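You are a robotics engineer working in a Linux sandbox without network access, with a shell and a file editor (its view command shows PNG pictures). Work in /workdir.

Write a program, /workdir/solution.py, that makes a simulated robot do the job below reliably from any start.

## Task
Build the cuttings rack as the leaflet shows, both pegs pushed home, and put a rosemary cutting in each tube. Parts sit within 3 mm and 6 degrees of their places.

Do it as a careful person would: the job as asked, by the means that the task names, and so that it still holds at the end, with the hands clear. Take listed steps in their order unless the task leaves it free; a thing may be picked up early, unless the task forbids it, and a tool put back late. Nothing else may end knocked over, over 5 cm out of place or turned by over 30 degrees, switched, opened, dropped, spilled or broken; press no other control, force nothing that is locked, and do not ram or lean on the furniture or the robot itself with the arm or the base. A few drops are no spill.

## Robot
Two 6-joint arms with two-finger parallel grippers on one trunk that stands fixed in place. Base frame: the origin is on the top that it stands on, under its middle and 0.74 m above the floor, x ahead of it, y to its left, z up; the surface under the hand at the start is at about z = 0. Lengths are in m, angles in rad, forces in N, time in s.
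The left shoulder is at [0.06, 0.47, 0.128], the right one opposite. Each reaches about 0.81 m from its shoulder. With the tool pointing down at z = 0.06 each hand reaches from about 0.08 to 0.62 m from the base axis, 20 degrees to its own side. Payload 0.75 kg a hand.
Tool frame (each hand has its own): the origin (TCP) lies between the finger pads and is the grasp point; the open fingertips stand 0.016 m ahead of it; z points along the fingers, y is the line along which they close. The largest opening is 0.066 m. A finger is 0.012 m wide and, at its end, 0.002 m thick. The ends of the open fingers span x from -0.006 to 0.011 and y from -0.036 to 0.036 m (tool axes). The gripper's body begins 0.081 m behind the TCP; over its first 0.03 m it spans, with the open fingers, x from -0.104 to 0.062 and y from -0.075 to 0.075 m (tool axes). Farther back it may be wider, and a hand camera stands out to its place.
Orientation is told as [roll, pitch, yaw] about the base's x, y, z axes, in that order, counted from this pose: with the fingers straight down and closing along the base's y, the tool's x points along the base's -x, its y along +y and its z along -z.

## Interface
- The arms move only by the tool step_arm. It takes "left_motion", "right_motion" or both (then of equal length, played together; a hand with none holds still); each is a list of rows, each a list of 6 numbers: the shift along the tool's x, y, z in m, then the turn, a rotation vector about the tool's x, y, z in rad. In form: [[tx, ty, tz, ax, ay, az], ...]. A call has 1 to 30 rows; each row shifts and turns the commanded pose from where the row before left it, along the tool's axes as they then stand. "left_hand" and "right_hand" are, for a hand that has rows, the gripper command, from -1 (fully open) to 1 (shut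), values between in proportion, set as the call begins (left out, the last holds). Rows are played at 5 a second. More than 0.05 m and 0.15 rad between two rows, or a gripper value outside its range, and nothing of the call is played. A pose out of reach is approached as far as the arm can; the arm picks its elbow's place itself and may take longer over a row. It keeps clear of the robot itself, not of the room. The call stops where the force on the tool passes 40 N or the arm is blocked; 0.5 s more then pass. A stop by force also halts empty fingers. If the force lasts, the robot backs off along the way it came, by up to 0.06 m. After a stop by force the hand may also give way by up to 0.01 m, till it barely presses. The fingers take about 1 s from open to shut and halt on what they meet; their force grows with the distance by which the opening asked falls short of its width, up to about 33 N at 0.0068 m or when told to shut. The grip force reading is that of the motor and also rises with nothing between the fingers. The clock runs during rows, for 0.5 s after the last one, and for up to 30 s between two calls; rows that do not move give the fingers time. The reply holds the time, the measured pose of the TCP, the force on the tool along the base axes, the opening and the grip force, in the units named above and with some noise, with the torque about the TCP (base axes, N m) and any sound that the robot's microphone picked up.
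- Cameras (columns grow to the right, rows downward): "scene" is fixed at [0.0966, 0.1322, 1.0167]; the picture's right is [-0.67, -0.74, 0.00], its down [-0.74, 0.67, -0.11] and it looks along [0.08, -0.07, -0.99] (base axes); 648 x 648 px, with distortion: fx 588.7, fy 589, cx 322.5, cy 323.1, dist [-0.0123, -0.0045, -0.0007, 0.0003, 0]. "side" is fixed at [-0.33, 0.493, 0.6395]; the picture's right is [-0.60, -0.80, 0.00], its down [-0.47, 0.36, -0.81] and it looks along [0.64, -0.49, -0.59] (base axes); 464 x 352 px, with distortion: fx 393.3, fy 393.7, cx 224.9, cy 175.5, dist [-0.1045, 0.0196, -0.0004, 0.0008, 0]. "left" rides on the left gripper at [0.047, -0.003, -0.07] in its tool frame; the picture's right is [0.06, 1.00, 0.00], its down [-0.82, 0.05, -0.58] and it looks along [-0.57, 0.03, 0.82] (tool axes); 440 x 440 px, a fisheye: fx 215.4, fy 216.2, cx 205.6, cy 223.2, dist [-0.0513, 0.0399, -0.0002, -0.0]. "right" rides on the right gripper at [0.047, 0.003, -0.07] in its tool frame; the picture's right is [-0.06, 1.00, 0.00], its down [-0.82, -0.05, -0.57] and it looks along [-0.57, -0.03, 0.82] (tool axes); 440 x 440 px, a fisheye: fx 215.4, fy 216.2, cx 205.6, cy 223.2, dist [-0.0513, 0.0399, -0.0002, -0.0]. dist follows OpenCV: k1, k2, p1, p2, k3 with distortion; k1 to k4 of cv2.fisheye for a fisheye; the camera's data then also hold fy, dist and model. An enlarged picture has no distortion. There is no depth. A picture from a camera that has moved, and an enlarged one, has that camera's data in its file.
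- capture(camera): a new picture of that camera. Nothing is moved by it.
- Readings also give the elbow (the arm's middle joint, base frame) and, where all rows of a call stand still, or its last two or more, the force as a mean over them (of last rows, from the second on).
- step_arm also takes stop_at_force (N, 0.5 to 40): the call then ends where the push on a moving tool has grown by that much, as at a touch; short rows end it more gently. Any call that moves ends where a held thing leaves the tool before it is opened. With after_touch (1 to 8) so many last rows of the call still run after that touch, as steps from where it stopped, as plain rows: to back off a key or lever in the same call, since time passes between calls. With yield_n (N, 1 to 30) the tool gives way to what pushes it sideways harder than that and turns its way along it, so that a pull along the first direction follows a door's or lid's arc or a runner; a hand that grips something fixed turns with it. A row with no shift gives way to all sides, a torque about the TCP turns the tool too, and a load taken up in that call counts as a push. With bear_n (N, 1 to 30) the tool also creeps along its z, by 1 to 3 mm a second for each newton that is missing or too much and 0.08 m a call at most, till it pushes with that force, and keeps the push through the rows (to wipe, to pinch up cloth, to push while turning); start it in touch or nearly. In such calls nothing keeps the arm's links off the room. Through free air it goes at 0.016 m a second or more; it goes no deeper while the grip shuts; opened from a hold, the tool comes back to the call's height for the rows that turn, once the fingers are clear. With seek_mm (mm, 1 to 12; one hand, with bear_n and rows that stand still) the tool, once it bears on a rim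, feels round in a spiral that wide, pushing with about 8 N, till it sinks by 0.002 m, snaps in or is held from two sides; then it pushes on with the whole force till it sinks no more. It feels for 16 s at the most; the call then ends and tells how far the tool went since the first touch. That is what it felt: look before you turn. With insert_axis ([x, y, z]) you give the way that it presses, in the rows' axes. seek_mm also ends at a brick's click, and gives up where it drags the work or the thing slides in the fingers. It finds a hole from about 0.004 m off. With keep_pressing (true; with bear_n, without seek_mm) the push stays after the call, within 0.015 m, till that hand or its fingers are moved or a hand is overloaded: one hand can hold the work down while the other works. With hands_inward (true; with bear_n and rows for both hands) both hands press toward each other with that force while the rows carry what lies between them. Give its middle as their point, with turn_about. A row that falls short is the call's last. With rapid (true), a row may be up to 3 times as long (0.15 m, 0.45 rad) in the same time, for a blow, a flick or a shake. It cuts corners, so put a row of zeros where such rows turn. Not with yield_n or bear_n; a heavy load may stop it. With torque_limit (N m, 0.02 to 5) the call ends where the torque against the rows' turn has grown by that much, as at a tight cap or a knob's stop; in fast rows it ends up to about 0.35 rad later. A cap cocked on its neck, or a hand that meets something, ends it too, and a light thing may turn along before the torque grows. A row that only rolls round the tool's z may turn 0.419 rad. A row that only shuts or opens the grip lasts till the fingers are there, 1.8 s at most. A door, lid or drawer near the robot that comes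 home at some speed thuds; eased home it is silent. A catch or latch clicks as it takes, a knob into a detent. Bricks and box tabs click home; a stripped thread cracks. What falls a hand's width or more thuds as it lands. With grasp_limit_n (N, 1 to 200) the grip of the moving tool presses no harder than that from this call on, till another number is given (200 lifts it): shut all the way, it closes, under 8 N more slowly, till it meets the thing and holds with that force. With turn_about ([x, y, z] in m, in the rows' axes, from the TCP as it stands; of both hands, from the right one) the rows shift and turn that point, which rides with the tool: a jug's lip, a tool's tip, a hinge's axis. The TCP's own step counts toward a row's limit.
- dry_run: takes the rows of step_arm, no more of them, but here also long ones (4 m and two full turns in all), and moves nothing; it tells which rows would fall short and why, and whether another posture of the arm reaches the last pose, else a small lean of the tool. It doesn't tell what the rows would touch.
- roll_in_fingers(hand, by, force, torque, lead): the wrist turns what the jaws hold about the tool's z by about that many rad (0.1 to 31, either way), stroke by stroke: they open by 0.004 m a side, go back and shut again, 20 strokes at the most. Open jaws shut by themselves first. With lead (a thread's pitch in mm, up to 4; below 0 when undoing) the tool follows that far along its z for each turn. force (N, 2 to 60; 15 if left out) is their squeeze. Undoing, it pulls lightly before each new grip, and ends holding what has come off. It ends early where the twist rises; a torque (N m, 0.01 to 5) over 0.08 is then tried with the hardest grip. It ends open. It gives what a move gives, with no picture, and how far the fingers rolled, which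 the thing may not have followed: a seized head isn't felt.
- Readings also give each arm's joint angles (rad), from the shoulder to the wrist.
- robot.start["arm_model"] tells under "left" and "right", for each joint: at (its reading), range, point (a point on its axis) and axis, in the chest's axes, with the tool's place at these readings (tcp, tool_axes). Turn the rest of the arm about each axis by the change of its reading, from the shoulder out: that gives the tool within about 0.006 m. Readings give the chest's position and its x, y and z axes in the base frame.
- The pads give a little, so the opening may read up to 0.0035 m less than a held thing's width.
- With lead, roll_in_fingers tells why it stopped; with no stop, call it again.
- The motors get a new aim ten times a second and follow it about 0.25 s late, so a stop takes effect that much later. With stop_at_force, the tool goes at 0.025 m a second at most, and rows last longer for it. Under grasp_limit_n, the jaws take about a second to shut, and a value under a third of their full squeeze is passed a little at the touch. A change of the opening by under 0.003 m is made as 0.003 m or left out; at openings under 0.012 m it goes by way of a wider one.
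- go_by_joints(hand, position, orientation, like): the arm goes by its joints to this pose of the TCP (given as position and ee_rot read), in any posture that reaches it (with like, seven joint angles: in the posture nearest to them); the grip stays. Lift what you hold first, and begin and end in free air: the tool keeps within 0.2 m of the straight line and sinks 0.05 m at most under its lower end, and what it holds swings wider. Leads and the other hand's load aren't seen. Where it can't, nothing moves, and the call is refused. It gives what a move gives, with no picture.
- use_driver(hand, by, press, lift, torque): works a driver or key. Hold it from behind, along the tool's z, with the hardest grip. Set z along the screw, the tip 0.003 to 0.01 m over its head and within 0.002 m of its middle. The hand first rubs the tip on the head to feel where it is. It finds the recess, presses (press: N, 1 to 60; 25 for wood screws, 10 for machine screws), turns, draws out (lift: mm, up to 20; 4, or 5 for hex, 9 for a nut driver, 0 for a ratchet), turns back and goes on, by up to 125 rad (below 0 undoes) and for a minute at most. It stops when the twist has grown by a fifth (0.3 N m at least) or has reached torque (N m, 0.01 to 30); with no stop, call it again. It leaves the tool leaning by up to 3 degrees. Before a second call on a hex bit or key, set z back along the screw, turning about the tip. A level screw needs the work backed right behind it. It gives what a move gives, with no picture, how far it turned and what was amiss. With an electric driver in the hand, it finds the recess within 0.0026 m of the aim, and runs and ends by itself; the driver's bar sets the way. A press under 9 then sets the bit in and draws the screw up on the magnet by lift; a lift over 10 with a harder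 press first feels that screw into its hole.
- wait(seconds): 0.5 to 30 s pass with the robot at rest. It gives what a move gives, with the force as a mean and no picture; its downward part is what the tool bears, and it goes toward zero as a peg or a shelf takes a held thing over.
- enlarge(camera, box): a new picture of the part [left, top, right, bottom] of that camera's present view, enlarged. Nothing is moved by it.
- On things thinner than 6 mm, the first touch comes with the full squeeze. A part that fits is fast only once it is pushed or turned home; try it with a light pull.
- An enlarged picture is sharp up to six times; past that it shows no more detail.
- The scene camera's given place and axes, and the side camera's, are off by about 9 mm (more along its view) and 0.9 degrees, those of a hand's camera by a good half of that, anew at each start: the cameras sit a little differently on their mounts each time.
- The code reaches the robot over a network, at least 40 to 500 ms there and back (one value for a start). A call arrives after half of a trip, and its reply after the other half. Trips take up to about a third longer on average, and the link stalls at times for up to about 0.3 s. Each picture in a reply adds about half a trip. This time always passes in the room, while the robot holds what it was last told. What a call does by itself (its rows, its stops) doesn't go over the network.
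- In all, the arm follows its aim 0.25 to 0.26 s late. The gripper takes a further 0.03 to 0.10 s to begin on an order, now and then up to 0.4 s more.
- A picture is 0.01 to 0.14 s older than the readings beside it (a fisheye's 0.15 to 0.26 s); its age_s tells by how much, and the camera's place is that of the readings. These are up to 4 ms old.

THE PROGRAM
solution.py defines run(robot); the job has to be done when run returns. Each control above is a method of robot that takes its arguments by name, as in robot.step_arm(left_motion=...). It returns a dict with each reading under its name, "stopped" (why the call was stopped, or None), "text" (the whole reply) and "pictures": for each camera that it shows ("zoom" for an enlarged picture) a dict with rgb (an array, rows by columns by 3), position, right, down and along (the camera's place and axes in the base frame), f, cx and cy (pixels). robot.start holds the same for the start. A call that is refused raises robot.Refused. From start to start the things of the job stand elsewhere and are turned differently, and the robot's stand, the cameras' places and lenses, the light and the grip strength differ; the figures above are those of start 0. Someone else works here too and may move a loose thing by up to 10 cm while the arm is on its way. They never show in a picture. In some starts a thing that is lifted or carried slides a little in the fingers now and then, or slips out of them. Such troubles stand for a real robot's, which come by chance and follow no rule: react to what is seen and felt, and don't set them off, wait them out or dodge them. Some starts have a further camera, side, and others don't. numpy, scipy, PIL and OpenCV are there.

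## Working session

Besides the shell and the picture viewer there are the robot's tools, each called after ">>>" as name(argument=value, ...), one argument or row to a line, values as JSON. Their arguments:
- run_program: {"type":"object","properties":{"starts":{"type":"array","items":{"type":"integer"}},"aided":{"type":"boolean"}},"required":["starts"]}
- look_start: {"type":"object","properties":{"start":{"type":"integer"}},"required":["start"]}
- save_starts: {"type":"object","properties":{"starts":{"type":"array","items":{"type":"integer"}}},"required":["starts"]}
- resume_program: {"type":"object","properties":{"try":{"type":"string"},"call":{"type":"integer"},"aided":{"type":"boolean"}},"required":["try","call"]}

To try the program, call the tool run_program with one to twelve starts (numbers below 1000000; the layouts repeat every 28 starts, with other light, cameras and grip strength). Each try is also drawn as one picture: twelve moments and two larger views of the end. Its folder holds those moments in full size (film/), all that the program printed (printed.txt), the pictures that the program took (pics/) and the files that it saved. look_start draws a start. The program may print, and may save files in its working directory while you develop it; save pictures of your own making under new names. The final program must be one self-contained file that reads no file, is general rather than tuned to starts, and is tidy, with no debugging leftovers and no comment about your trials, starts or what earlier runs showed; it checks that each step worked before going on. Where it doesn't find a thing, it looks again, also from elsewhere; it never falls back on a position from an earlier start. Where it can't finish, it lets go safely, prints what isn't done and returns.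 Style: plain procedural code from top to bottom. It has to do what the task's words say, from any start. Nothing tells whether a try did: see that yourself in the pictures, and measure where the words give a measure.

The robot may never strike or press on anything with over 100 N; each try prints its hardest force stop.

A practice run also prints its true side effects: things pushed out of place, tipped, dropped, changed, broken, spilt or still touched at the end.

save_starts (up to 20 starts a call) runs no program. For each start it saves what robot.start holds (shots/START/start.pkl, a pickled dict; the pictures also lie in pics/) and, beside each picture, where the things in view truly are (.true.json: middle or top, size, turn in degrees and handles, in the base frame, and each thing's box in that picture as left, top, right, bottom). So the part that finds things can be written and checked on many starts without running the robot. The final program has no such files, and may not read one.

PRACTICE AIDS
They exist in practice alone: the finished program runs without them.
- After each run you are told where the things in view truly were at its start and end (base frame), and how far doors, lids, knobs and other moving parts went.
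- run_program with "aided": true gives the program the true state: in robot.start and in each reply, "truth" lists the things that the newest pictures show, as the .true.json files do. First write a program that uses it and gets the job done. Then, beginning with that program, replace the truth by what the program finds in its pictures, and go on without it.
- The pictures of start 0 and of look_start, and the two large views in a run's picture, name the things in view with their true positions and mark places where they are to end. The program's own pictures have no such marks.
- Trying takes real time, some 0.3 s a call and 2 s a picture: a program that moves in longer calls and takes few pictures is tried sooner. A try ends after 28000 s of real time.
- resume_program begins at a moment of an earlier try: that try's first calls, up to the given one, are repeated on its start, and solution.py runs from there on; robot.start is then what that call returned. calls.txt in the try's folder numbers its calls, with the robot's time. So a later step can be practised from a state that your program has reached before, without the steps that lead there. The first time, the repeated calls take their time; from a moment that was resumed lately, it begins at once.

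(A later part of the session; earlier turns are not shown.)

View /workdir/runs/003_start4/film.png

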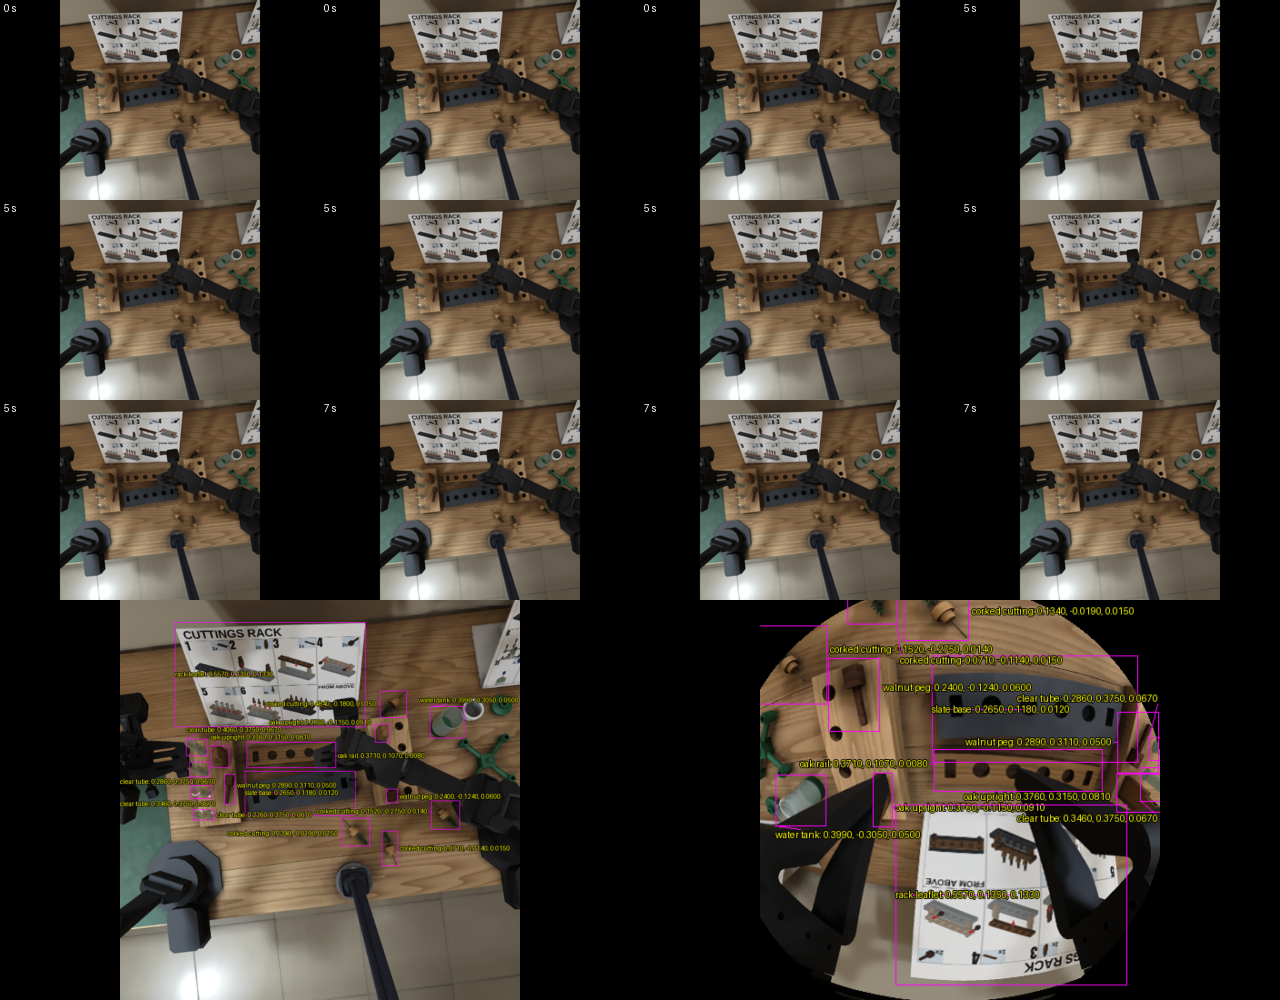

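View /workdir/v/scenes2.png

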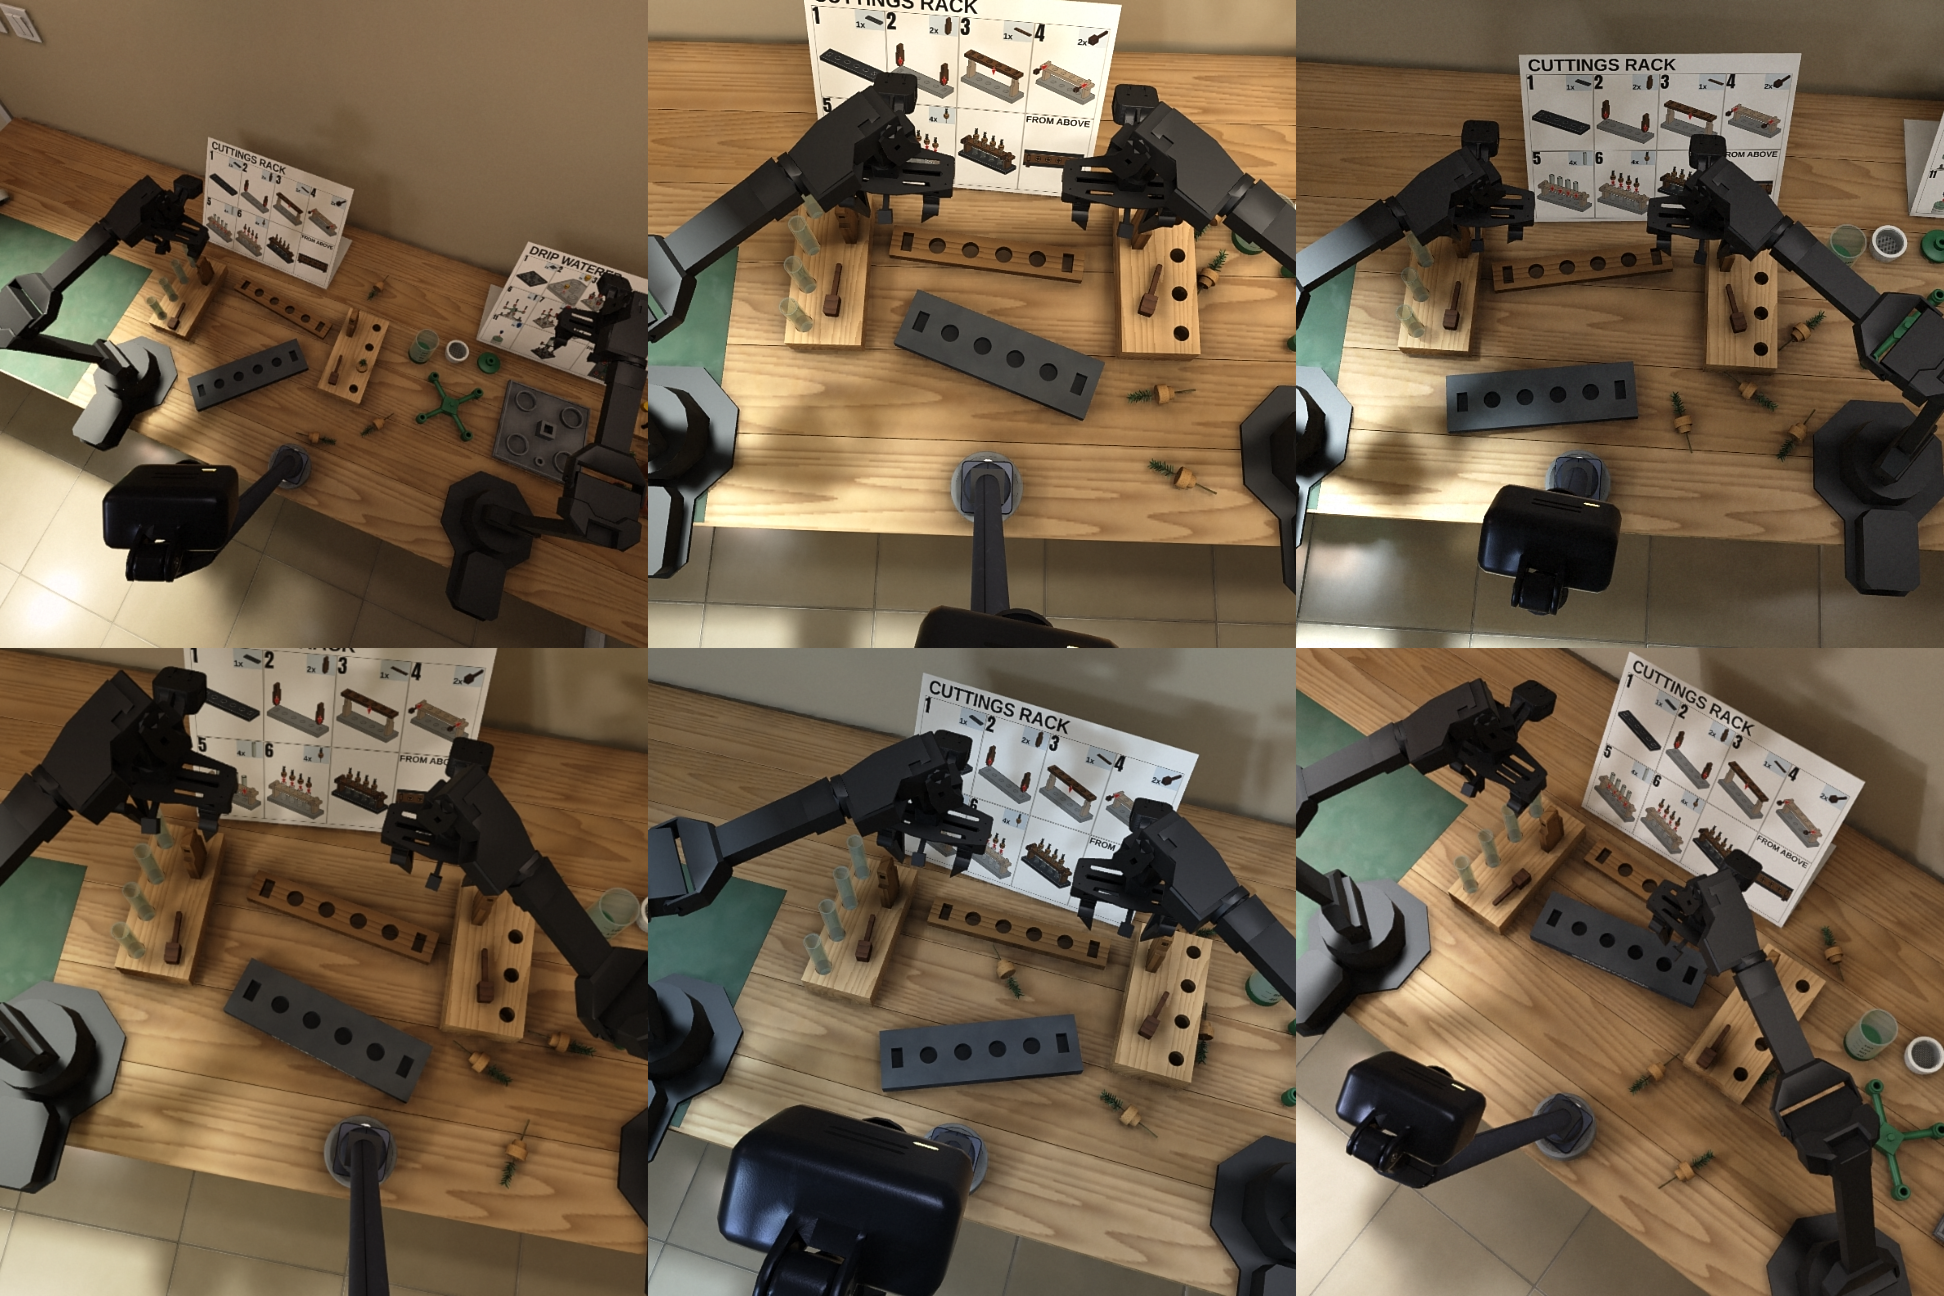

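```bash
cd /workdir; cat > solution.py <<'E'
import numpy as np, pickle, time
from PIL import Image
def run(robot):
    def show(tag, r, h='left'):
        print(tag, 't',r['time'], r[h+'_position'], r[h+'_ee_rot'], 'F',r[h+'_force'], 'op', r[h+'_opening'], r[h+'_grip_force'], r['stopped'], list(r.get('pictures',{})), round(time.time()-t0,1), round(time.process_time(),2))
    t0=time.time()
    show('start',robot.start)
    r=robot.step_arm(left_motion=[[0]*6]); show('zero',r); print(r['text']); print(r.keys())
    r=robot.step_arm(left_motion=[[0]*6]); show('zero',r)
    r=robot.step_arm(left_motion=[[0,-0.04,0,0,0,0]]*5); show('y-200',r)
    r=robot.step_arm(left_motion=[[0]*6]); show('zero',r)
    r=robot.wait(seconds=1); show('wait',r)
    for i in range(8):
        r=robot.step_arm(left_motion=[[0.001,0,0,0,0,0]]); show('x1',r)
    for i in range(8):
        r=robot.step_arm(left_motion=[[-0.001,0,0,0,0,0]]); show('x-1',r)
    for i in range(8):
        r=robot.step_arm(left_motion=[[0,0.001,0,0,0,0]]); show('y1',r)
    for i in range(8):
        r=robot.step_arm(left_motion=[[0,0,0.001,0,0,0]]); show('z1',r)
    for i in range(8):
        r=robot.step_arm(left_motion=[[0,0,-0.001,0,0,0]]); show('z-1',r)
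    r=robot.dry_run(left_motion=[[0,-0.5,0,0,0,0]]); print(r)
    r=robot.capture(camera='left'); print(r.keys(), r['text'])
    r=robot.step_arm(left_motion=[[0]*6],left_hand=1); show('shut',r)
    r=robot.capture(camera='left')
    r=robot.enlarge(camera='left',box=[110,110,330,330]); print(r['text'], {k:(v if k!='rgb' else v.shape) for k,v in r['pictures']['zoom'].items()})
    r=robot.enlarge(camera='left',box=[0,0,200,100]); print(r['text'], {k:(v if k!='rgb' else v.shape) for k,v in r['pictures']['zoom'].items()})
    r=robot.step_arm(left_motion=[[0]*6],left_hand=0); show('half',r)
    r=robot.enlarge(camera='left',box=[110,110,330,330]);
    print(r['truth'] if 'truth' in r else None)
E
```

```text
(no output)
```

>>> run_program(
  starts=[4],
  aided=true,
)

```text
start 4: the program ran to its end; ended at 49 s after 53 calls; force stops 0; side effects: none; picture: runs/005_start4/film.png
truly, at the start (base frame, m): slate base middle [0.265, 0.118, 0.012], turned -87.0 degrees; oak rail middle [0.371, 0.107, 0.008], turned -92.0 degrees; oak upright middle [0.376, 0.315, 0.081], turned -90.0 degrees; walnut peg middle [0.289, 0.311, 0.05], turned 77.0 degrees; clear tube middle [0.226, 0.375, 0.067], turned -90.0 degrees; clear tube middle [0.286, 0.375, 0.067], turned -90.0 degrees; clear tube middle [0.346, 0.375, 0.067], turned -90.0 degrees; clear tube middle [0.406, 0.375, 0.067], turned -90.0 degrees; oak upright middle [0.376, -0.115, 0.091], turned -90.0 degrees; walnut peg middle [0.24, -0.124, 0.06], turned -85.0 degrees; corked cutting middle [0.134, -0.019, 0.015], turned -54.0 degrees; corked cutting middle [0.152, -0.275, 0.014], turned -53.0 degrees; corked cutting middle [0.071, -0.114, 0.015], turned 102.0 degrees; corked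 cutting middle [0.484, -0.18, 0.015], turned -143.0 degrees; rack leaflet middle [0.557, 0.135, 0.133], turned -95.0 degrees; water tank middle [0.399, -0.305, 0.05], turned -90.0 degrees
truly, at the end (base frame, m): slate base middle [0.265, 0.118, 0.012], turned -87.0 degrees; oak rail middle [0.371, 0.107, 0.008], turned -92.0 degrees; oak upright middle [0.376, 0.315, 0.081], turned -90.0 degrees; walnut peg middle [0.289, 0.311, 0.05], turned 77.0 degrees; clear tube middle [0.226, 0.375, 0.067], turned -90.0 degrees; clear tube middle [0.286, 0.375, 0.067], turned -90.0 degrees; clear tube middle [0.346, 0.375, 0.067], turned -90.0 degrees; clear tube middle [0.406, 0.375, 0.067], turned -90.0 degrees; oak upright middle [0.376, -0.115, 0.091], turned -90.0 degrees; walnut peg middle [0.24, -0.124, 0.06], turned -85.0 degrees; corked cutting middle [0.134, -0.019, 0.015], turned -54.0 degrees; corked cutting middle [0.152, -0.275, 0.014], turned -53.0 degrees; corked cutting middle [0.071, -0.114, 0.015], turned 102.0 degrees; corked cutting middle [0.484, -0.18, 0.015], turned -143.0 degrees; rack leaflet middle [0.557, 0.135, 0.133], turned -95.0 degrees; water tank middle [0.399, -0.305, 0.05], turned -90.0 degrees
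: array([ 0.5619,  0.058 , -0.8252]), 'f': 208.1, 'cx': 446.0, 'cy': 446.0, 'age_s': 0.2, 'rgb': (440, 440, 3)}
half t 48.2 [0.3065, 0.1689, 0.3208] [0.026, 0.014, 0.003] F [1.5, -1.7, 1.4] op 0.033 0.0 None [] 35.0 0.19
[{'name': 'slate base', 'centre': [0.265, 0.118, 0.012], 'size': [0.3, 0.09, 0.024], 'yaw': -87.0, 'tilt': 0, 'foot_top_z': [0.0, 0.024]}, {'name': 'oak rail', 'centre': [0.371, 0.107, 0.008], 'size': [0.3, 0.05, 0.016], 'yaw': -92.0, 'tilt': 0, 'foot_top_z': [0.0, 0.016]}, {'name': 'oak upright', 'centre': [0.376, 0.315, 0.081], 'size': [0.016, 0.046, 0.113], 'yaw': -90.0, 'tilt': 0, 'foot_top_z': [0.024, 0.137]}, {'name': 'walnut peg', 'centre': [0.289, 0.311, 0.05], 'size': [0.02, 0.08, 0.02], 'yaw': 77.0, 'tilt': 0, 'foot_top_z': [0.04, 0.06]}, {'name': 'clear tube', 'centre': [0.226, 0.375, 0.067], 'size': [0.025, 0.025, 0.125], 'yaw': -90.0, 'tilt': 0, 'foot_top_z': [0.004, 0.129]}, {'name': 'clear tube', 'centre': [0.286, 0.375, 0.067], 'size': [0.025, 0.025, 0.125], 'yaw': -90.0, 'tilt': 0, 'foot_top_z': [0.004, 0.129]}, {'name': 'clear tube', 'centre': [0.346, 0.375, 0.067], 'size': [0.025, 0.025, 0.125], 'yaw': -90.0, 'tilt': 0, 'foot_top_z': [0.004, 0.129]}, {'name': 'clear tube', 'centre': [0.406, 0.375, 0.067], 'size': [0.025, 0.025, 0.125], 'yaw': -90.0, 'tilt': 0, 'foot_top_z': [0.004, 0.129]}, {'name': 'oak upright', 'centre': [0.376, -0.115, 0.091], 'size': [0.016, 0.046, 0.113], 'yaw': -90.0, 'tilt': 0, 'foot_top_z': [0.034, 0.147]}, {'name': 'walnut peg', 'centre': [0.24, -0.124, 0.06], 'size': [0.02, 0.08, 0.02], 'yaw': -85.0, 'tilt': 0, 'foot_top_z': [0.05, 0.07]}, {'name': 'corked cutting', 'centre': [0.134, -0.019, 0.015], 'size': [0.029, 0.029, 0.097], 'yaw': -54.0, 'tilt': 90, 'foot_top_z': [0.0, 0.029]}, {'name': 'corked cutting',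 'centre': [0.152, -0.275, 0.014], 'size': [0.029, 0.029, 0.097], 'yaw': -53.0, 'tilt': 90, 'foot_top_z': [-0.003, 0.031]}, {'name': 'corked cutting', 'centre': [0.071, -0.114, 0.015], 'size': [0.029, 0.029, 0.097], 'yaw': 102.0, 'tilt': 90, 'foot_top_z': [0.0, 0.029]}, {'name': 'corked cutting', 'centre': [0.484, -0.18, 0.015], 'size': [0.029, 0.029, 0.097], 'yaw': -143.0, 'tilt': 90, 'foot_top_z': [0.0, 0.029]}, {'name': 'rack leaflet', 'centre': [0.557, 0.135, 0.133], 'size': [0.42, 0.193, 0.265], 'yaw': -95.0, 'tilt': 0, 'foot_top_z': [0.0, 0.265]}, {'name': 'water tank', 'centre': [0.399, -0.305, 0.05], 'size': [0.059, 0.059, 0.1], 'yaw': -90.0, 'tilt': 0, 'foot_top_z': [0.0, 0.1]}]
```

```bash
cd /workdir; d=$(ls -d runs/* | tail -1); cut -c1-900 $d/printed.txt; ls $d/pics
```

```text
start t 0.0 [0.3046, 0.3631, 0.3296] [0.005, 0.007, 0.0] F [-0.4, -0.4, 0.6] op 0.066 0.1 None ['scene', 'right', 'left', 'side'] 0.0 0.12
zero t 0.8 [0.3044, 0.3633, 0.3297] [0.007, 0.009, 0.0] F [-2.3, 1.9, -2.5] op 0.066 0.0 None [] 0.5 0.12
time: 0.8
left_position: [0.3044, 0.3633, 0.3297]
left_ee_rot: [0.007, 0.009, 0.0]
left_force: [-2.3, 1.9, -2.5]
left_mean force: [-1.07, 0.55, -2.57]
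left_wrist_torque: [-0.07, -0.12, -0.02]
left_opening: 0.066
left_grip_force: 0.0
left_joint angles: [0.414, -0.246, 0.0, 1.491, -0.002, 1.908, 0.412]
left_elbow: [0.046, 0.476, 0.4341]
right_position: [0.2897, -0.0063, 0.2185]
right_ee_rot: [-0.011, 0.007, 0.002]
right_force: [1.9, 5.1, 3.2]
right_mean force: [2.13, 4.2, 2.69]
right_wrist_torque: [-0.18, 0.05, -0.02]
right_opening: 0.066
right_grip_force: 0.0
right_joint angles: [1.11, 0.684, 0.0, 0.564, 0.002, 1.908, 1.108]
right_elbow: [0.1649, -0.2588, 0.3227]
left joints allow a turn about the tool's z of: [3.316, -2.618]
chest position: [-0.0001, 0.0001, 0.1282]
chest axes: [[1.0, 0.0, 0.0], [0.0, 1.0, 0.0], [0.0, 0.0, 1.0]]
dict_keys(['stopped', 'text', 'time', 'left_position', 'left_ee_rot', 'left_force', 'left_mean force', 'left_wrist_torque', 'left_opening', 'left_grip_force', 'left_joint angles', 'left_elbow', 'right_position', 'right_ee_rot', 'right_force', 'right_mean force', 'right_wrist_torque', 'right_opening', 'right_grip_force', 'right_joint angles', 'right_elbow', "left joints allow a turn about the tool's z of", 'chest position', 'chest axes', 'truth', 'pictures'])
zero t 1.8 [0.3044, 0.3633, 0.3298] [0.007, 0.009, 0.0] F [-1.4, 1.2, -2.2] op 0.066 0.0 None [] 1.0 0.12
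y-200 t 3.5 [0.3034, 0.1665, 0.3294] [0.011, 0.005, 0.002] F [-4.8, 5.0, -6.7] op 0.066 0.1 None [] 1.9 0.12
zero t 4.4 [0.3034, 0.1654, 0.3295] [0.011, 0.005, 0.002] F [-4.0, 5.1, -5.5] op 0.066 0.0 None [] 2.5 0.12
wait t 6.2 [0.3034, 0.1653, 0.3298] [0.011, 0.005, 0.002] F [-2.9, 5.4, -5.1] op 0.066 0.0 None [] 3.3 0.12
x1 t 7.1 [0.3033, 0.1651, 0.3299] [0.009, 0.005, 0.002] F [-2.2, 4.0, -3.1] op 0.066 0.1 None [] 4.3 0.12
x1 t 8.0 [0.3025, 0.1646, 0.3299] [0.009, 0.005, 0.002] F [-0.9, 1.4, -1.0] op 0.066 0.0 None [] 4.8 0.12
x1 t 9.0 [0.3017, 0.1638, 0.3297] [0.011, 0.005, 0.002] F [0.3, -0.1, 1.4] op 0.066 0.1 None [] 5.6 0.13
x1 t 9.9 [0.3014, 0.1636, 0.3295] [0.011, 0.005, 0.002] F [-0.2, -1.4, 1.7] op 0.066 0.2 None [] 6.4 0.13
x1 t 10.8 [0.3004, 0.1628, 0.3286] [0.012, 0.007, 0.002] F [1.8, -2.5, 5.4] op 0.066 0.1 None [] 6.9 0.13
x1 t 11.8 [0.2996, 0.162, 0.327] [0.016, 0.009, 0.002] F [2.2, -3.5, 4.1] op 0.066 0.1 None [] 7.4 0.13
x1 t 12.7 [0.2993, 0.162, 0.326] [0.018, 0.011, 0.002] F [3.8, -3.1, 4.3] op 0.066 0.1 None [] 8.5 0.13
x1 t 13.6 [0.299, 0.1618, 0.3259] [0.018, 0.011, 0.002] F [2.8, -3.3, 3.9] op 0.066 0.0 None [] 9.3 0.13
x-1 t 14.6 [0.2988, 0.1617, 0.3258] [0.018, 0.011, 0.002] F [1.5, -0.5, 1.5] op 0.066 0.1 None [] 9.8 0.13
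x-1 t 15.5 [0.2988, 0.1617, 0.3257] [0.018, 0.011, 0.002] F [-0.4, 0.8, -1.8] op 0.066 0.1 None [] 10.5 0.13
x-1 t 16.4 [0.2992, 0.1619, 0.3258] [0.018, 0.011, 0.002] F [-0.7, 1.1, -0.8] op 0.066 0.0 None [] 11.5 0.13
x-1 t 17.5 [0.2996, 0.1622, 0.3259] [0.018, 0.011, 0.002] F [0.1, 0.4, -2.4] op 0.066 0.0 None [] 12.0 0.13
x-1 t 18.4 [0.3003, 0.162, 0.3268] [0.014, 0.009, 0.002] F [-3.4, 4.9, -5.1] op 0.066 0.0 None [] 13.1 0.13
x-1 t 19.3 [0.3018, 0.1633, 0.3291] [0.011, 0.005, 0.002] F [-4.1, 4.6, -6.2] op 0.066 0.1 None [] 13.8 0.14
x-1 t 20.3 [0.3023, 0.1634, 0.3292] [0.011, 0.005, 0.002] F [-4.3, 5.1, -5.7] op 0.066 0.0 None [] 14.6 0.14
x-1 t 21.2 [0.3037, 0.1626, 0.3284] [0.011, 0.005, 0.002] F [-5.0, 5.7, -5.2] op 0.066 0.1 None [] 15.2 0.14
y1 t 22.1 [0.3044, 0.1631, 0.3284] [0.011, 0.005, 0.002] F [-0.1, 0.4, -1.6] op 0.066 0.0 None [] 16.0 0.14
y1 t 23.0 [0.3045, 0.1632, 0.3284] [0.011, 0.005, 0.002] F [0.8, -1.1, 2.5] op 0.066 0.1 None [] 16.6 0.14
y1 t 24.0 [0.3049, 0.1636, 0.3276] [0.012, 0.007, 0.002] F [1.9, -2.8, 4.0] op 0.066 0.1 None [] 17.6 0.14
y1 t 24.9 [0.3049, 0.1647, 0.3255] [0.019, 0.012, 0.002] F [2.6, -3.7, 4.4] op 0.066 0.1 None [] 18.2 0.14
y1 t 25.8 [0.3049, 0.1648, 0.3252] [0.019, 0.012, 0.002] F [3.9, -3.9, 4.9] op 0.066 0.1 None [] 19.0 0.14
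y1 t 26.8 [0.306, 0.1658, 0.3248] [0.021, 0.014, 0.002] F [1.3, -3.4, 3.7] op 0.066 0.1 None [] 19.6 0.14
y1 t 27.7 [0.3058, 0.1661, 0.323] [0.024, 0.017, 0.002] F [4.2, -6.3, 5.3] op 0.066 0.0 None [] 20.1 0.14
y1 t 28.6 [0.3063, 0.1662, 0.3216] [0.026, 0.019, 0.002] F [4.9, -6.0, 4.5] op 0.066 0.1 None [] 20.7 0.15
z1 t 29.6 [0.3063, 0.1661, 0.3209] [0.026, 0.019, 0.002] F [4.4, -6.6, 5.8] op 0.066 0.0 None [] 21.6 0.15
z1 t 30.5 [0.3064, 0.1662, 0.3199] [0.026, 0.019, 0.002] F [4.6, -6.2, 5.0] op 0.066 0.1 None [] 22.2 0.15
z1 t 31.6 [0.3072, 0.1665, 0.3175] [0.03, 0.021, 0.002] F [5.4, -6.2, 4.9] op 0.066 0.1 None [] 23.0 0.15
z1 t 32.5 [0.3072, 0.1667, 0.3162] [0.03, 0.021, 0.002] F [5.2, -7.0, 5.1] op 0.066 0.1 None [] 23.6 0.15
z1 t 33.4 [0.3075, 0.1665, 0.3153] [0.03, 0.021, 0.002] F [4.9, -5.7, 4.2] op 0.066 0.0 None [] 24.1 0.15
z1 t 34.4 [0.3071, 0.1667, 0.3141] [0.029, 0.023, 0.002] F [5.7, -6.4, 5.7] op 0.066 0.1 None [] 24.6 0.15
z1 t 35.3 [0.3071, 0.1668, 0.314] [0.029, 0.023, 0.002] F [4.5, -5.7, 4.2] op 0.066 0.0 None [] 25.3 0.15
z1 t 36.2 [0.3074, 0.1667, 0.3124] [0.03, 0.021, 0.002] F [4.4, -5.5, 6.1] op 0.066 0.0 None [] 25.7 0.15
z-1 t 37.1 [0.3073, 0.1667, 0.3124] [0.03, 0.021, 0.002] F [4.0, -5.6, 3.6] op 0.066 0.1 None [] 26.3 0.15
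z-1 t 38.1 [0.3073, 0.1668, 0.3125] [0.03, 0.021, 0.002] F [1.4, -2.8, 0.5] op 0.066 0.1 None [] 26.9 0.15
z-1 t 39.0 [0.3072, 0.1669, 0.3127] [0.03, 0.021, 0.002] F [2.3, -1.4, 0.2] op 0.066 0.0 None [] 27.4 0.15
z-1 t 39.9 [0.307, 0.1671, 0.3142] [0.03, 0.021, 0.002] F [-1.4, 1.2, -3.6] op 0.066 0.1 None [] 27.9 0.16
z-1 t 40.9 [0.3069, 0.1674, 0.3164] [0.026, 0.019, 0.002] F [-2.2, 1.8, -3.8] op 0.066 0.1 None [] 28.7 0.16
z-1 t 41.8 [0.3066, 0.1675, 0.3171] [0.026, 0.019, 0.002] F [-1.8, 2.0, -4.4] op 0.066 0.1 None [] 29.4 0.16
z-1 t 42.7 [0.3062, 0.1681, 0.3196] [0.024, 0.018, 0.002] F [-1.9, 1.6, -5.3] op 0.066 0.1 None [] 29.9 0.16
z-1 t 43.6 [0.3061, 0.1683, 0.32] [0.024, 0.018, 0.002] F [-2.0, 1.0, -4.2] op 0.066 0.0 None [] 30.6 0.16
{'stopped': None, 'text': 'left hand would fall short: row 1 (row 1: the arm would meet the other arm; short by 0.423 m and 0.0 rad; no clear posture reaches the last pose from here)', 'left hand would fall short': 'row 1 (row 1: the arm would meet the other arm; short by 0.423 m and 0.0 rad; no clear posture reaches the last pose from here)', 'truth': [{'name': 'slate base', 'centre': [0.265, 0.118, 0.012], 'size': [0.3, 0.09, 0.024], 'yaw': -87.0, 'tilt': 0, 'foot_top_z': [0.0, 0.024]}, {'name': 'oak rail', 'centre': [0.371, 0.107, 0.008], 'size': [0.3, 0.05, 0.016], 'yaw': -92.0, 'tilt': 0, 'foot_top_z': [0.0, 0.016]}, {'name': 'oak upright', 'centre': [0.376, 0.315, 0.081], 'size': [0.016, 0.046, 0.113], 'yaw': -90.0, 'tilt': 0, 'foot_top_z': [0.024, 0.137]}, {'name': 'walnut peg', 'centre': [0.289, 0.311, 0.05], 'size': [0.02, 0.08, 0.02], 'yaw': 77.0, 'tilt': 0, 'foot_top_z': [0.04
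dict_keys(['stopped', 'text', 'taken', 'truth', 'pictures']) taken
shut t 45.9 [0.3066, 0.1689, 0.3205] [0.026, 0.016, 0.003] F [1.9, -2.4, 2.1] op 0.0 24.3 None [] 32.2 0.17
1.55 times; it has an f, cx and cy of its own {'position': array([0.2617, 0.1644, 0.3922]), 'right': array([-0.0623,  0.9977,  0.0279]), 'down': array([0.8249, 0.0358, 0.5641]), 'along': array([ 0.5618,  0.0581, -0.8252]), 'f': 334.7, 'cx': 184.8, 'cy': 227.8, 'age_s': 0.185, 'rgb': (440, 440, 3)}
0.97 times; it has an f, cx and cy of its own {'position': array([0.2616, 0.1644, 0.3923]), 'right': array([-0.0623,  0.9977,  0.0277]), 'down': array([0.8248, 0.0359, 0.5642]), 'along': array([ 0.5619,  0.058 , -0.8252]), 'f': 208.1, 'cx': 446.0, 'cy': 446.0, 'age_s': 0.2, 'rgb': (440, 440, 3)}
half t 48.2 [0.3065, 0.1689, 0.3208] [0.026, 0.014, 0.003] F [1.5, -1.7, 1.4] op 0.033 0.0 None [] 35.0 0.19
[{'name': 'slate base', 'centre': [0.265, 0.118, 0.012], 'size': [0.3, 0.09, 0.024], 'yaw': -87.0, 'tilt': 0, 'foot_top_z': [0.0, 0.024]}, {'name': 'oak rail', 'centre': [0.371, 0.107, 0.008], 'size': [0.3, 0.05, 0.016], 'yaw': -92.0, 'tilt': 0, 'foot_top_z': [0.0, 0.016]}, {'name': 'oak upright', 'centre': [0.376, 0.315, 0.081], 'size': [0.016, 0.046, 0.113], 'yaw': -90.0, 'tilt': 0, 'foot_top_z': [0.024, 0.137]}, {'name': 'walnut peg', 'centre': [0.289, 0.311, 0.05], 'size': [0.02, 0.08, 0.02], 'yaw': 77.0, 'tilt': 0, 'foot_top_z': [0.04, 0.06]}, {'name': 'clear tube', 'centre': [0.226, 0.375, 0.067], 'size': [0.025, 0.025, 0.125], 'yaw': -90.0, 'tilt': 0, 'foot_top_z': [0.004, 0.129]}, {'name': 'clear tube', 'centre': [0.286, 0.375, 0.067], 'size': [0.025, 0.025, 0.125], 'yaw': -90.0, 'tilt': 0, 'foot_top_z': [0.004, 0.129]}, {'name': 'clear tube', 'centre': [0.346, 0.375, 0.067], 'si
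000_left.json
000_left.png
000_right.json
000_right.png
000_scene.json
000_scene.png
000_side.json
000_side.png
054_left.json
054_left.png
057_left.json
057_left.png
058_zoom.json
058_zoom.png
059_zoom.json
059_zoom.png
061_zoom.json
061_zoom.png
```

```bash
cd /workdir; cat > mos.py <<'E'
import sys
from PIL import Image
def mos(files,out,cols=3,size=None):
    ims=[Image.open(f).convert('RGB') if isinstance(f,str) else Image.fromarray(f) for f in files]
    if size: ims=[i.resize((size,int(size*i.height/i.width)),Image.LANCZOS) for i in ims]
    w=max(i.width for i in ims);h=max(i.height for i in ims)
    cols=min(cols,len(ims))
    W=Image.new('RGB',(w*cols,h*((len(ims)+cols-1)//cols)))
    for k,i in enumerate(ims): W.paste(i,((k%cols)*w,(k//cols)*h))
    W.save(out)
if __name__=='__main__':
    mos(sys.argv[3:],'v/a.png',int(sys.argv[1]),int(sys.argv[2]) or None)
E
d=runs/005_start4/pics; python3 mos.py 3 600 $d/054_left.png $d/057_left.png $d/058_zoom.png $d/059_zoom.png $d/061_zoom.png $d/000_left.png
```

```text
(no output)
```

View /workdir/v/a.png

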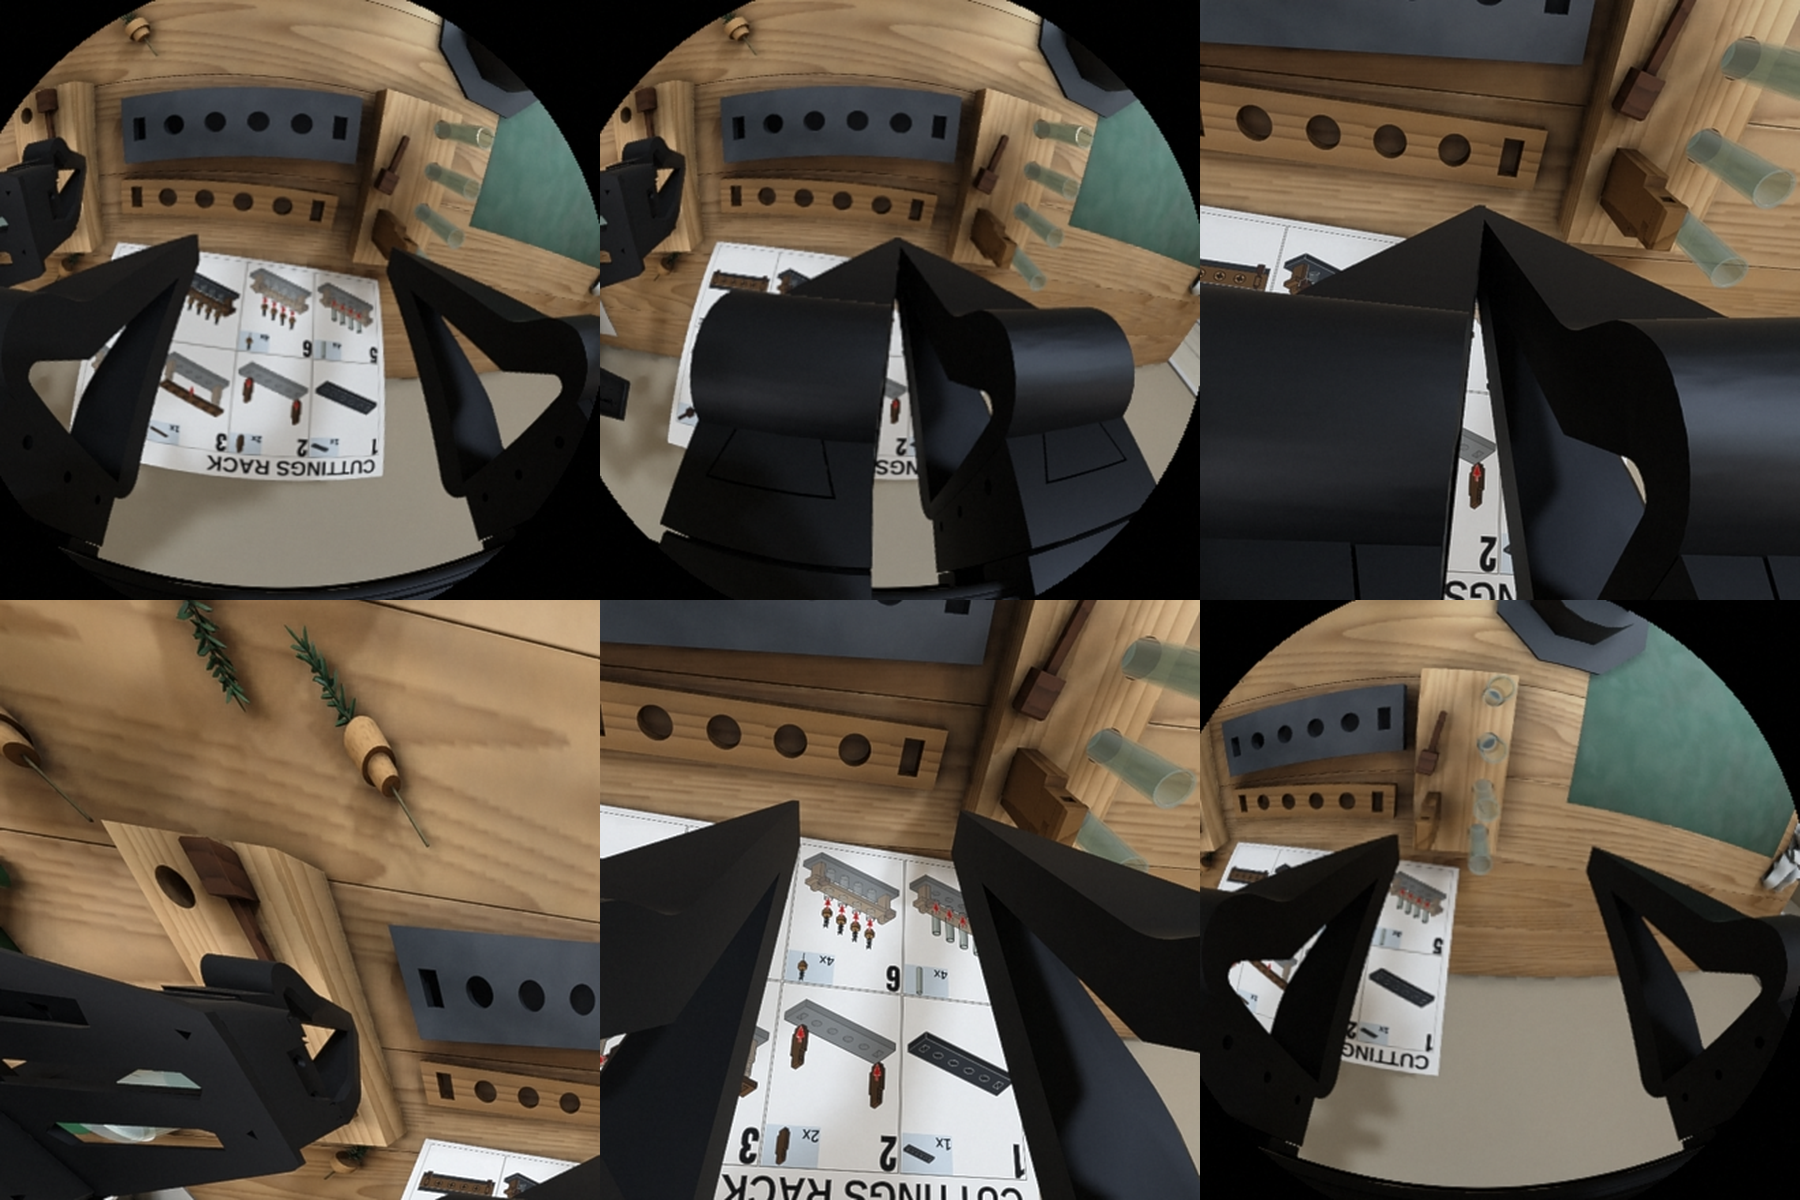

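```bash
cd /workdir; mkdir -p dev; cat > dev/kin.py <<'E'
import numpy as np, cv2, pickle
from scipy.spatial.transform import Rotation
SIDE = {"left": -1.0, "right": 1.0}
DOWN = np.diag([-1.0, 1.0, -1.0])
LOW = np.array([-3.054, -1.815, 0.035, -3.054, -1.832, -3.054])
HIGH = np.array([3.054, 1.221, 3.106, 3.054, 2.199, 3.054])
UPPER, FORE, HAND, CRANK = np.hypot(0.3, 0.06), 0.3, 0.1997, np.arctan2(0.06, 0.3)
def rx(a): c,s=np.cos(a),np.sin(a); return np.array([[1,0,0],[0,c,-s],[0,s,c]])
def ry(a): c,s=np.cos(a),np.sin(a); return np.array([[c,0,s],[0,1,0],[-s,0,c]])
def rz(a): c,s=np.cos(a),np.sin(a); return np.array([[c,-s,0],[s,c,0],[0,0,1]])
def pose(R=np.eye(3),p=(0,0,0)):
    T=np.eye(4);T[:3,:3]=R;T[:3,3]=p;return T
def inv(T): return pose(T[:3,:3].T,-T[:3,:3].T@T[:3,3])
def rotvec(R): return Rotation.from_matrix(R).as_rotvec()
def rot(v): return cv2.Rodrigues(np.asarray(v,float))[0]
def unit(v): v=np.asarray(v,float); return v/np.linalg.norm(v)
def wrap(a): return (a+np.pi)%(2*np.pi)-np.pi
def shoulder(h): return np.array([0.06,-0.47*SIDE[h],0.128])
def chain(h,q):
    s=SIDE[h]; R1=rz(s*q[0]); o=shoulder(h)
    el=o+R1@ry(q[1]+CRANK)[:,2]*UPPER
    R3=R1@ry(q[1]+q[2]); w=el+R3[:,2]*FORE
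    R4=R3@rz(s*q[3]); R6=R4@ry(q[4])@rz(s*q[5])
    T=pose(R6,w+R6[:,2]*HAND)
    axes=np.array([[0,0,s],R1[:,1],R1[:,1],s*R3[:,2],R4[:,1],s*R6[:,2]])
    return T,axes,np.array([o,o,el,w,w,w])
def fk(h,q): return chain(h,q)[0]
def jac(h,q):
    T,a,p=chain(h,q); return np.vstack([np.cross(a,T[:3,3]-p).T,a.T])
def ik(h,T):
    s=SIDE[h]; w=T[:3,3]-T[:3,2]*HAND-shoulder(h); d=np.linalg.norm(w)
    if d>UPPER+FORE-1e-4 or d<0.08: return []
    a=np.arctan2(w[1],w[0]); lean=np.arctan2(np.hypot(w[0],w[1]),w[2])
    up=lean-np.arccos((UPPER**2+d*d-FORE**2)/(2*UPPER*d)); fo=lean+np.arccos((FORE**2+d*d-UPPER**2)/(2*FORE*d))
    M=(rz(a)@ry(fo)).T@T[:3,:3]; out=[]
    for k in (1,-1):
        q=np.array([s*a,up-CRANK,fo-up+CRANK,s*np.arctan2(k*M[1,2],k*M[0,2]),k*np.arccos(np.clip(M[2,2],-1,1)),s*np.arctan2(k*M[2,1],-k*M[2,0])])
        if (q>LOW).all() and (q<HIGH).all(): out.append(q)
    return out
def ik_near(h,T,q0):
    o=ik(h,T)
    return min(o,key=lambda q:np.abs(q-q0).sum()) if o else None
def read_pose(r,h): return pose(Rotation.from_euler('xyz',r[h+'_ee_rot']).as_matrix()@DOWN,r[h+'_position'])
def read_q(r,h): return np.delete(np.array(r[h+'_joint angles']),2)
def euler(T): return Rotation.from_matrix(T[:3,:3]@DOWN).as_euler('xyz').tolist()
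def row(A,B):
    D=inv(A)@B; return D[:3,3].tolist()+rotvec(D[:3,:3]).tolist()
def line(A,B,dl=0.03,da=0.12):
    v=rotvec(A[:3,:3].T@B[:3,:3]); n=int(max(1,np.ceil(np.linalg.norm(B[:3,3]-A[:3,3])/dl),np.ceil(np.linalg.norm(v)/da)))
    return [pose(A[:3,:3]@rot(v*k/n),A[:3,3]+(B[:3,3]-A[:3,3])*k/n) for k in range(1,n+1)]
def tool(p,azim=0.0,tilt=0.0,roll=0.0):
    return pose(rz(azim)@ry(-tilt)@DOWN@rz(roll),p)
E
cat > dev/x.py <<'E'
LOG=[]; CMD={}
def strip(r): return {k:v for k,v in r.items() if k not in('text','truth','pictures','arm_model')}
def goj(robot,h,T,like=None):
    kw={} if like is None else dict(like=np.insert(like,2,0).tolist())
    r=robot.go_by_joints(hand=h,position=T[:3,3].tolist(),orientation=euler(T),**kw); CMD[h]=T
    LOG.append(dict(kind='goj',h=h,cmd=T,r=strip(r))); return r
def play(robot,h,Ts,**kw):
    for i in range(0,len(Ts),30):
        rows=[]
        for T in Ts[i:i+30]: rows.append(row(CMD[h],T)); CMD[h]=T
        r=robot.step_arm(**{h+'_motion':rows},**kw)
        LOG.append(dict(kind='step',h=h,cmd=CMD[h],r=strip(r),n=len(rows)))
        if r['stopped']: print('STOP',r['stopped'])
    return r
def mv(robot,h,T,**kw): return play(robot,h,line(CMD[h],T),**kw)
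def snap(robot,cam,box=None,tag=''):
    r=robot.capture(camera=cam) if box is None else robot.enlarge(camera=cam,box=[int(b) for b in box])
    p=list(r['pictures'].values())[0]
    LOG.append(dict(kind='pic',cam=cam,pic=p,tag=tag,truth=r.get('truth'))); return p
def dump(): pickle.dump(LOG,open('log.pkl','wb'))
E
cat > dev/e2.py <<'E'
def run(robot):
    import time
    h='left'
    for T in (tool([0.28,0.15,0.25]), tool([0.28,0.0,0.27],-1.0,0.7)):
        r=goj(robot,h,T); print(r['text'][:300])
        q=ik_near(h,T,read_q(r,h))
        for k,step in enumerate([1]*7+[-1]*14+[1]*14+[-1]*7):
            q=q+step*np.array([0.004,0.006,-0.006,0.008,0.008,0.008])
            play(robot,h,[fk(h,q)])
    dump()
E
cat dev/kin.py dev/x.py dev/e2.py > solution.py; python3 -c "
exec(open('dev/kin.py').read())
for s in range(4):
  st=pickle.load(open(f'shots/{s}/start.pkl','rb'))
  for h in SIDE:
    q=np.delete(st['arm_model'][h]['at'],2); T=fk(h,q); print(np.round(T[:3,3]-read_pose(st,h)[:3,3],4), np.round(rotvec(T[:3,:3].T@read_pose(st,h)[:3,:3]),4), np.round(ik_near(h,read_pose(st,h),q)-q,4))
"
```

```text
[ 0.0006 -0.0006 -0.0001] [ 0.0007 -0.0002 -0.0019] [-0.0009 -0.0031  0.0032  0.0005 -0.0006  0.001 ]
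[-0.      0.0002 -0.0003] [-0.0005 -0.0016  0.001 ] [ 0.0001 -0.009   0.0168 -0.0011 -0.0091  0.0006]
[ 0.0003 -0.0001 -0.0002] [-0.0011 -0.0003 -0.0012] [ 0.0008 -0.0006  0.0002 -0.0011  0.0008  0.002 ]
[ 0.0004 -0.     -0.0002] [ 0.0008 -0.0004 -0.0002] [ 0.0006 -0.0017  0.0013 -0.0008 -0.0001  0.0004]
[ 0.0003 -0.0003 -0.0003] [ 0.001  -0.0006 -0.0018] [-0.0004 -0.0022  0.0013  0.0004 -0.0002  0.0014]
[ 0.0001  0.0003 -0.0002] [0.0004 0.0002 0.0004] [-0.0002 -0.0014  0.002  -0.0001 -0.0002  0.0002]
[ 0.0004 -0.0003  0.0001] [ 0.0008 -0.002   0.0001] [ 0.0004 -0.0031  0.0042 -0.0006 -0.0032  0.0001]
[ 0.0001  0.0004 -0.0002] [-0.0006 -0.0001 -0.    ] [-0.0003 -0.0024  0.0034  0.0003 -0.0016 -0.0003]
```

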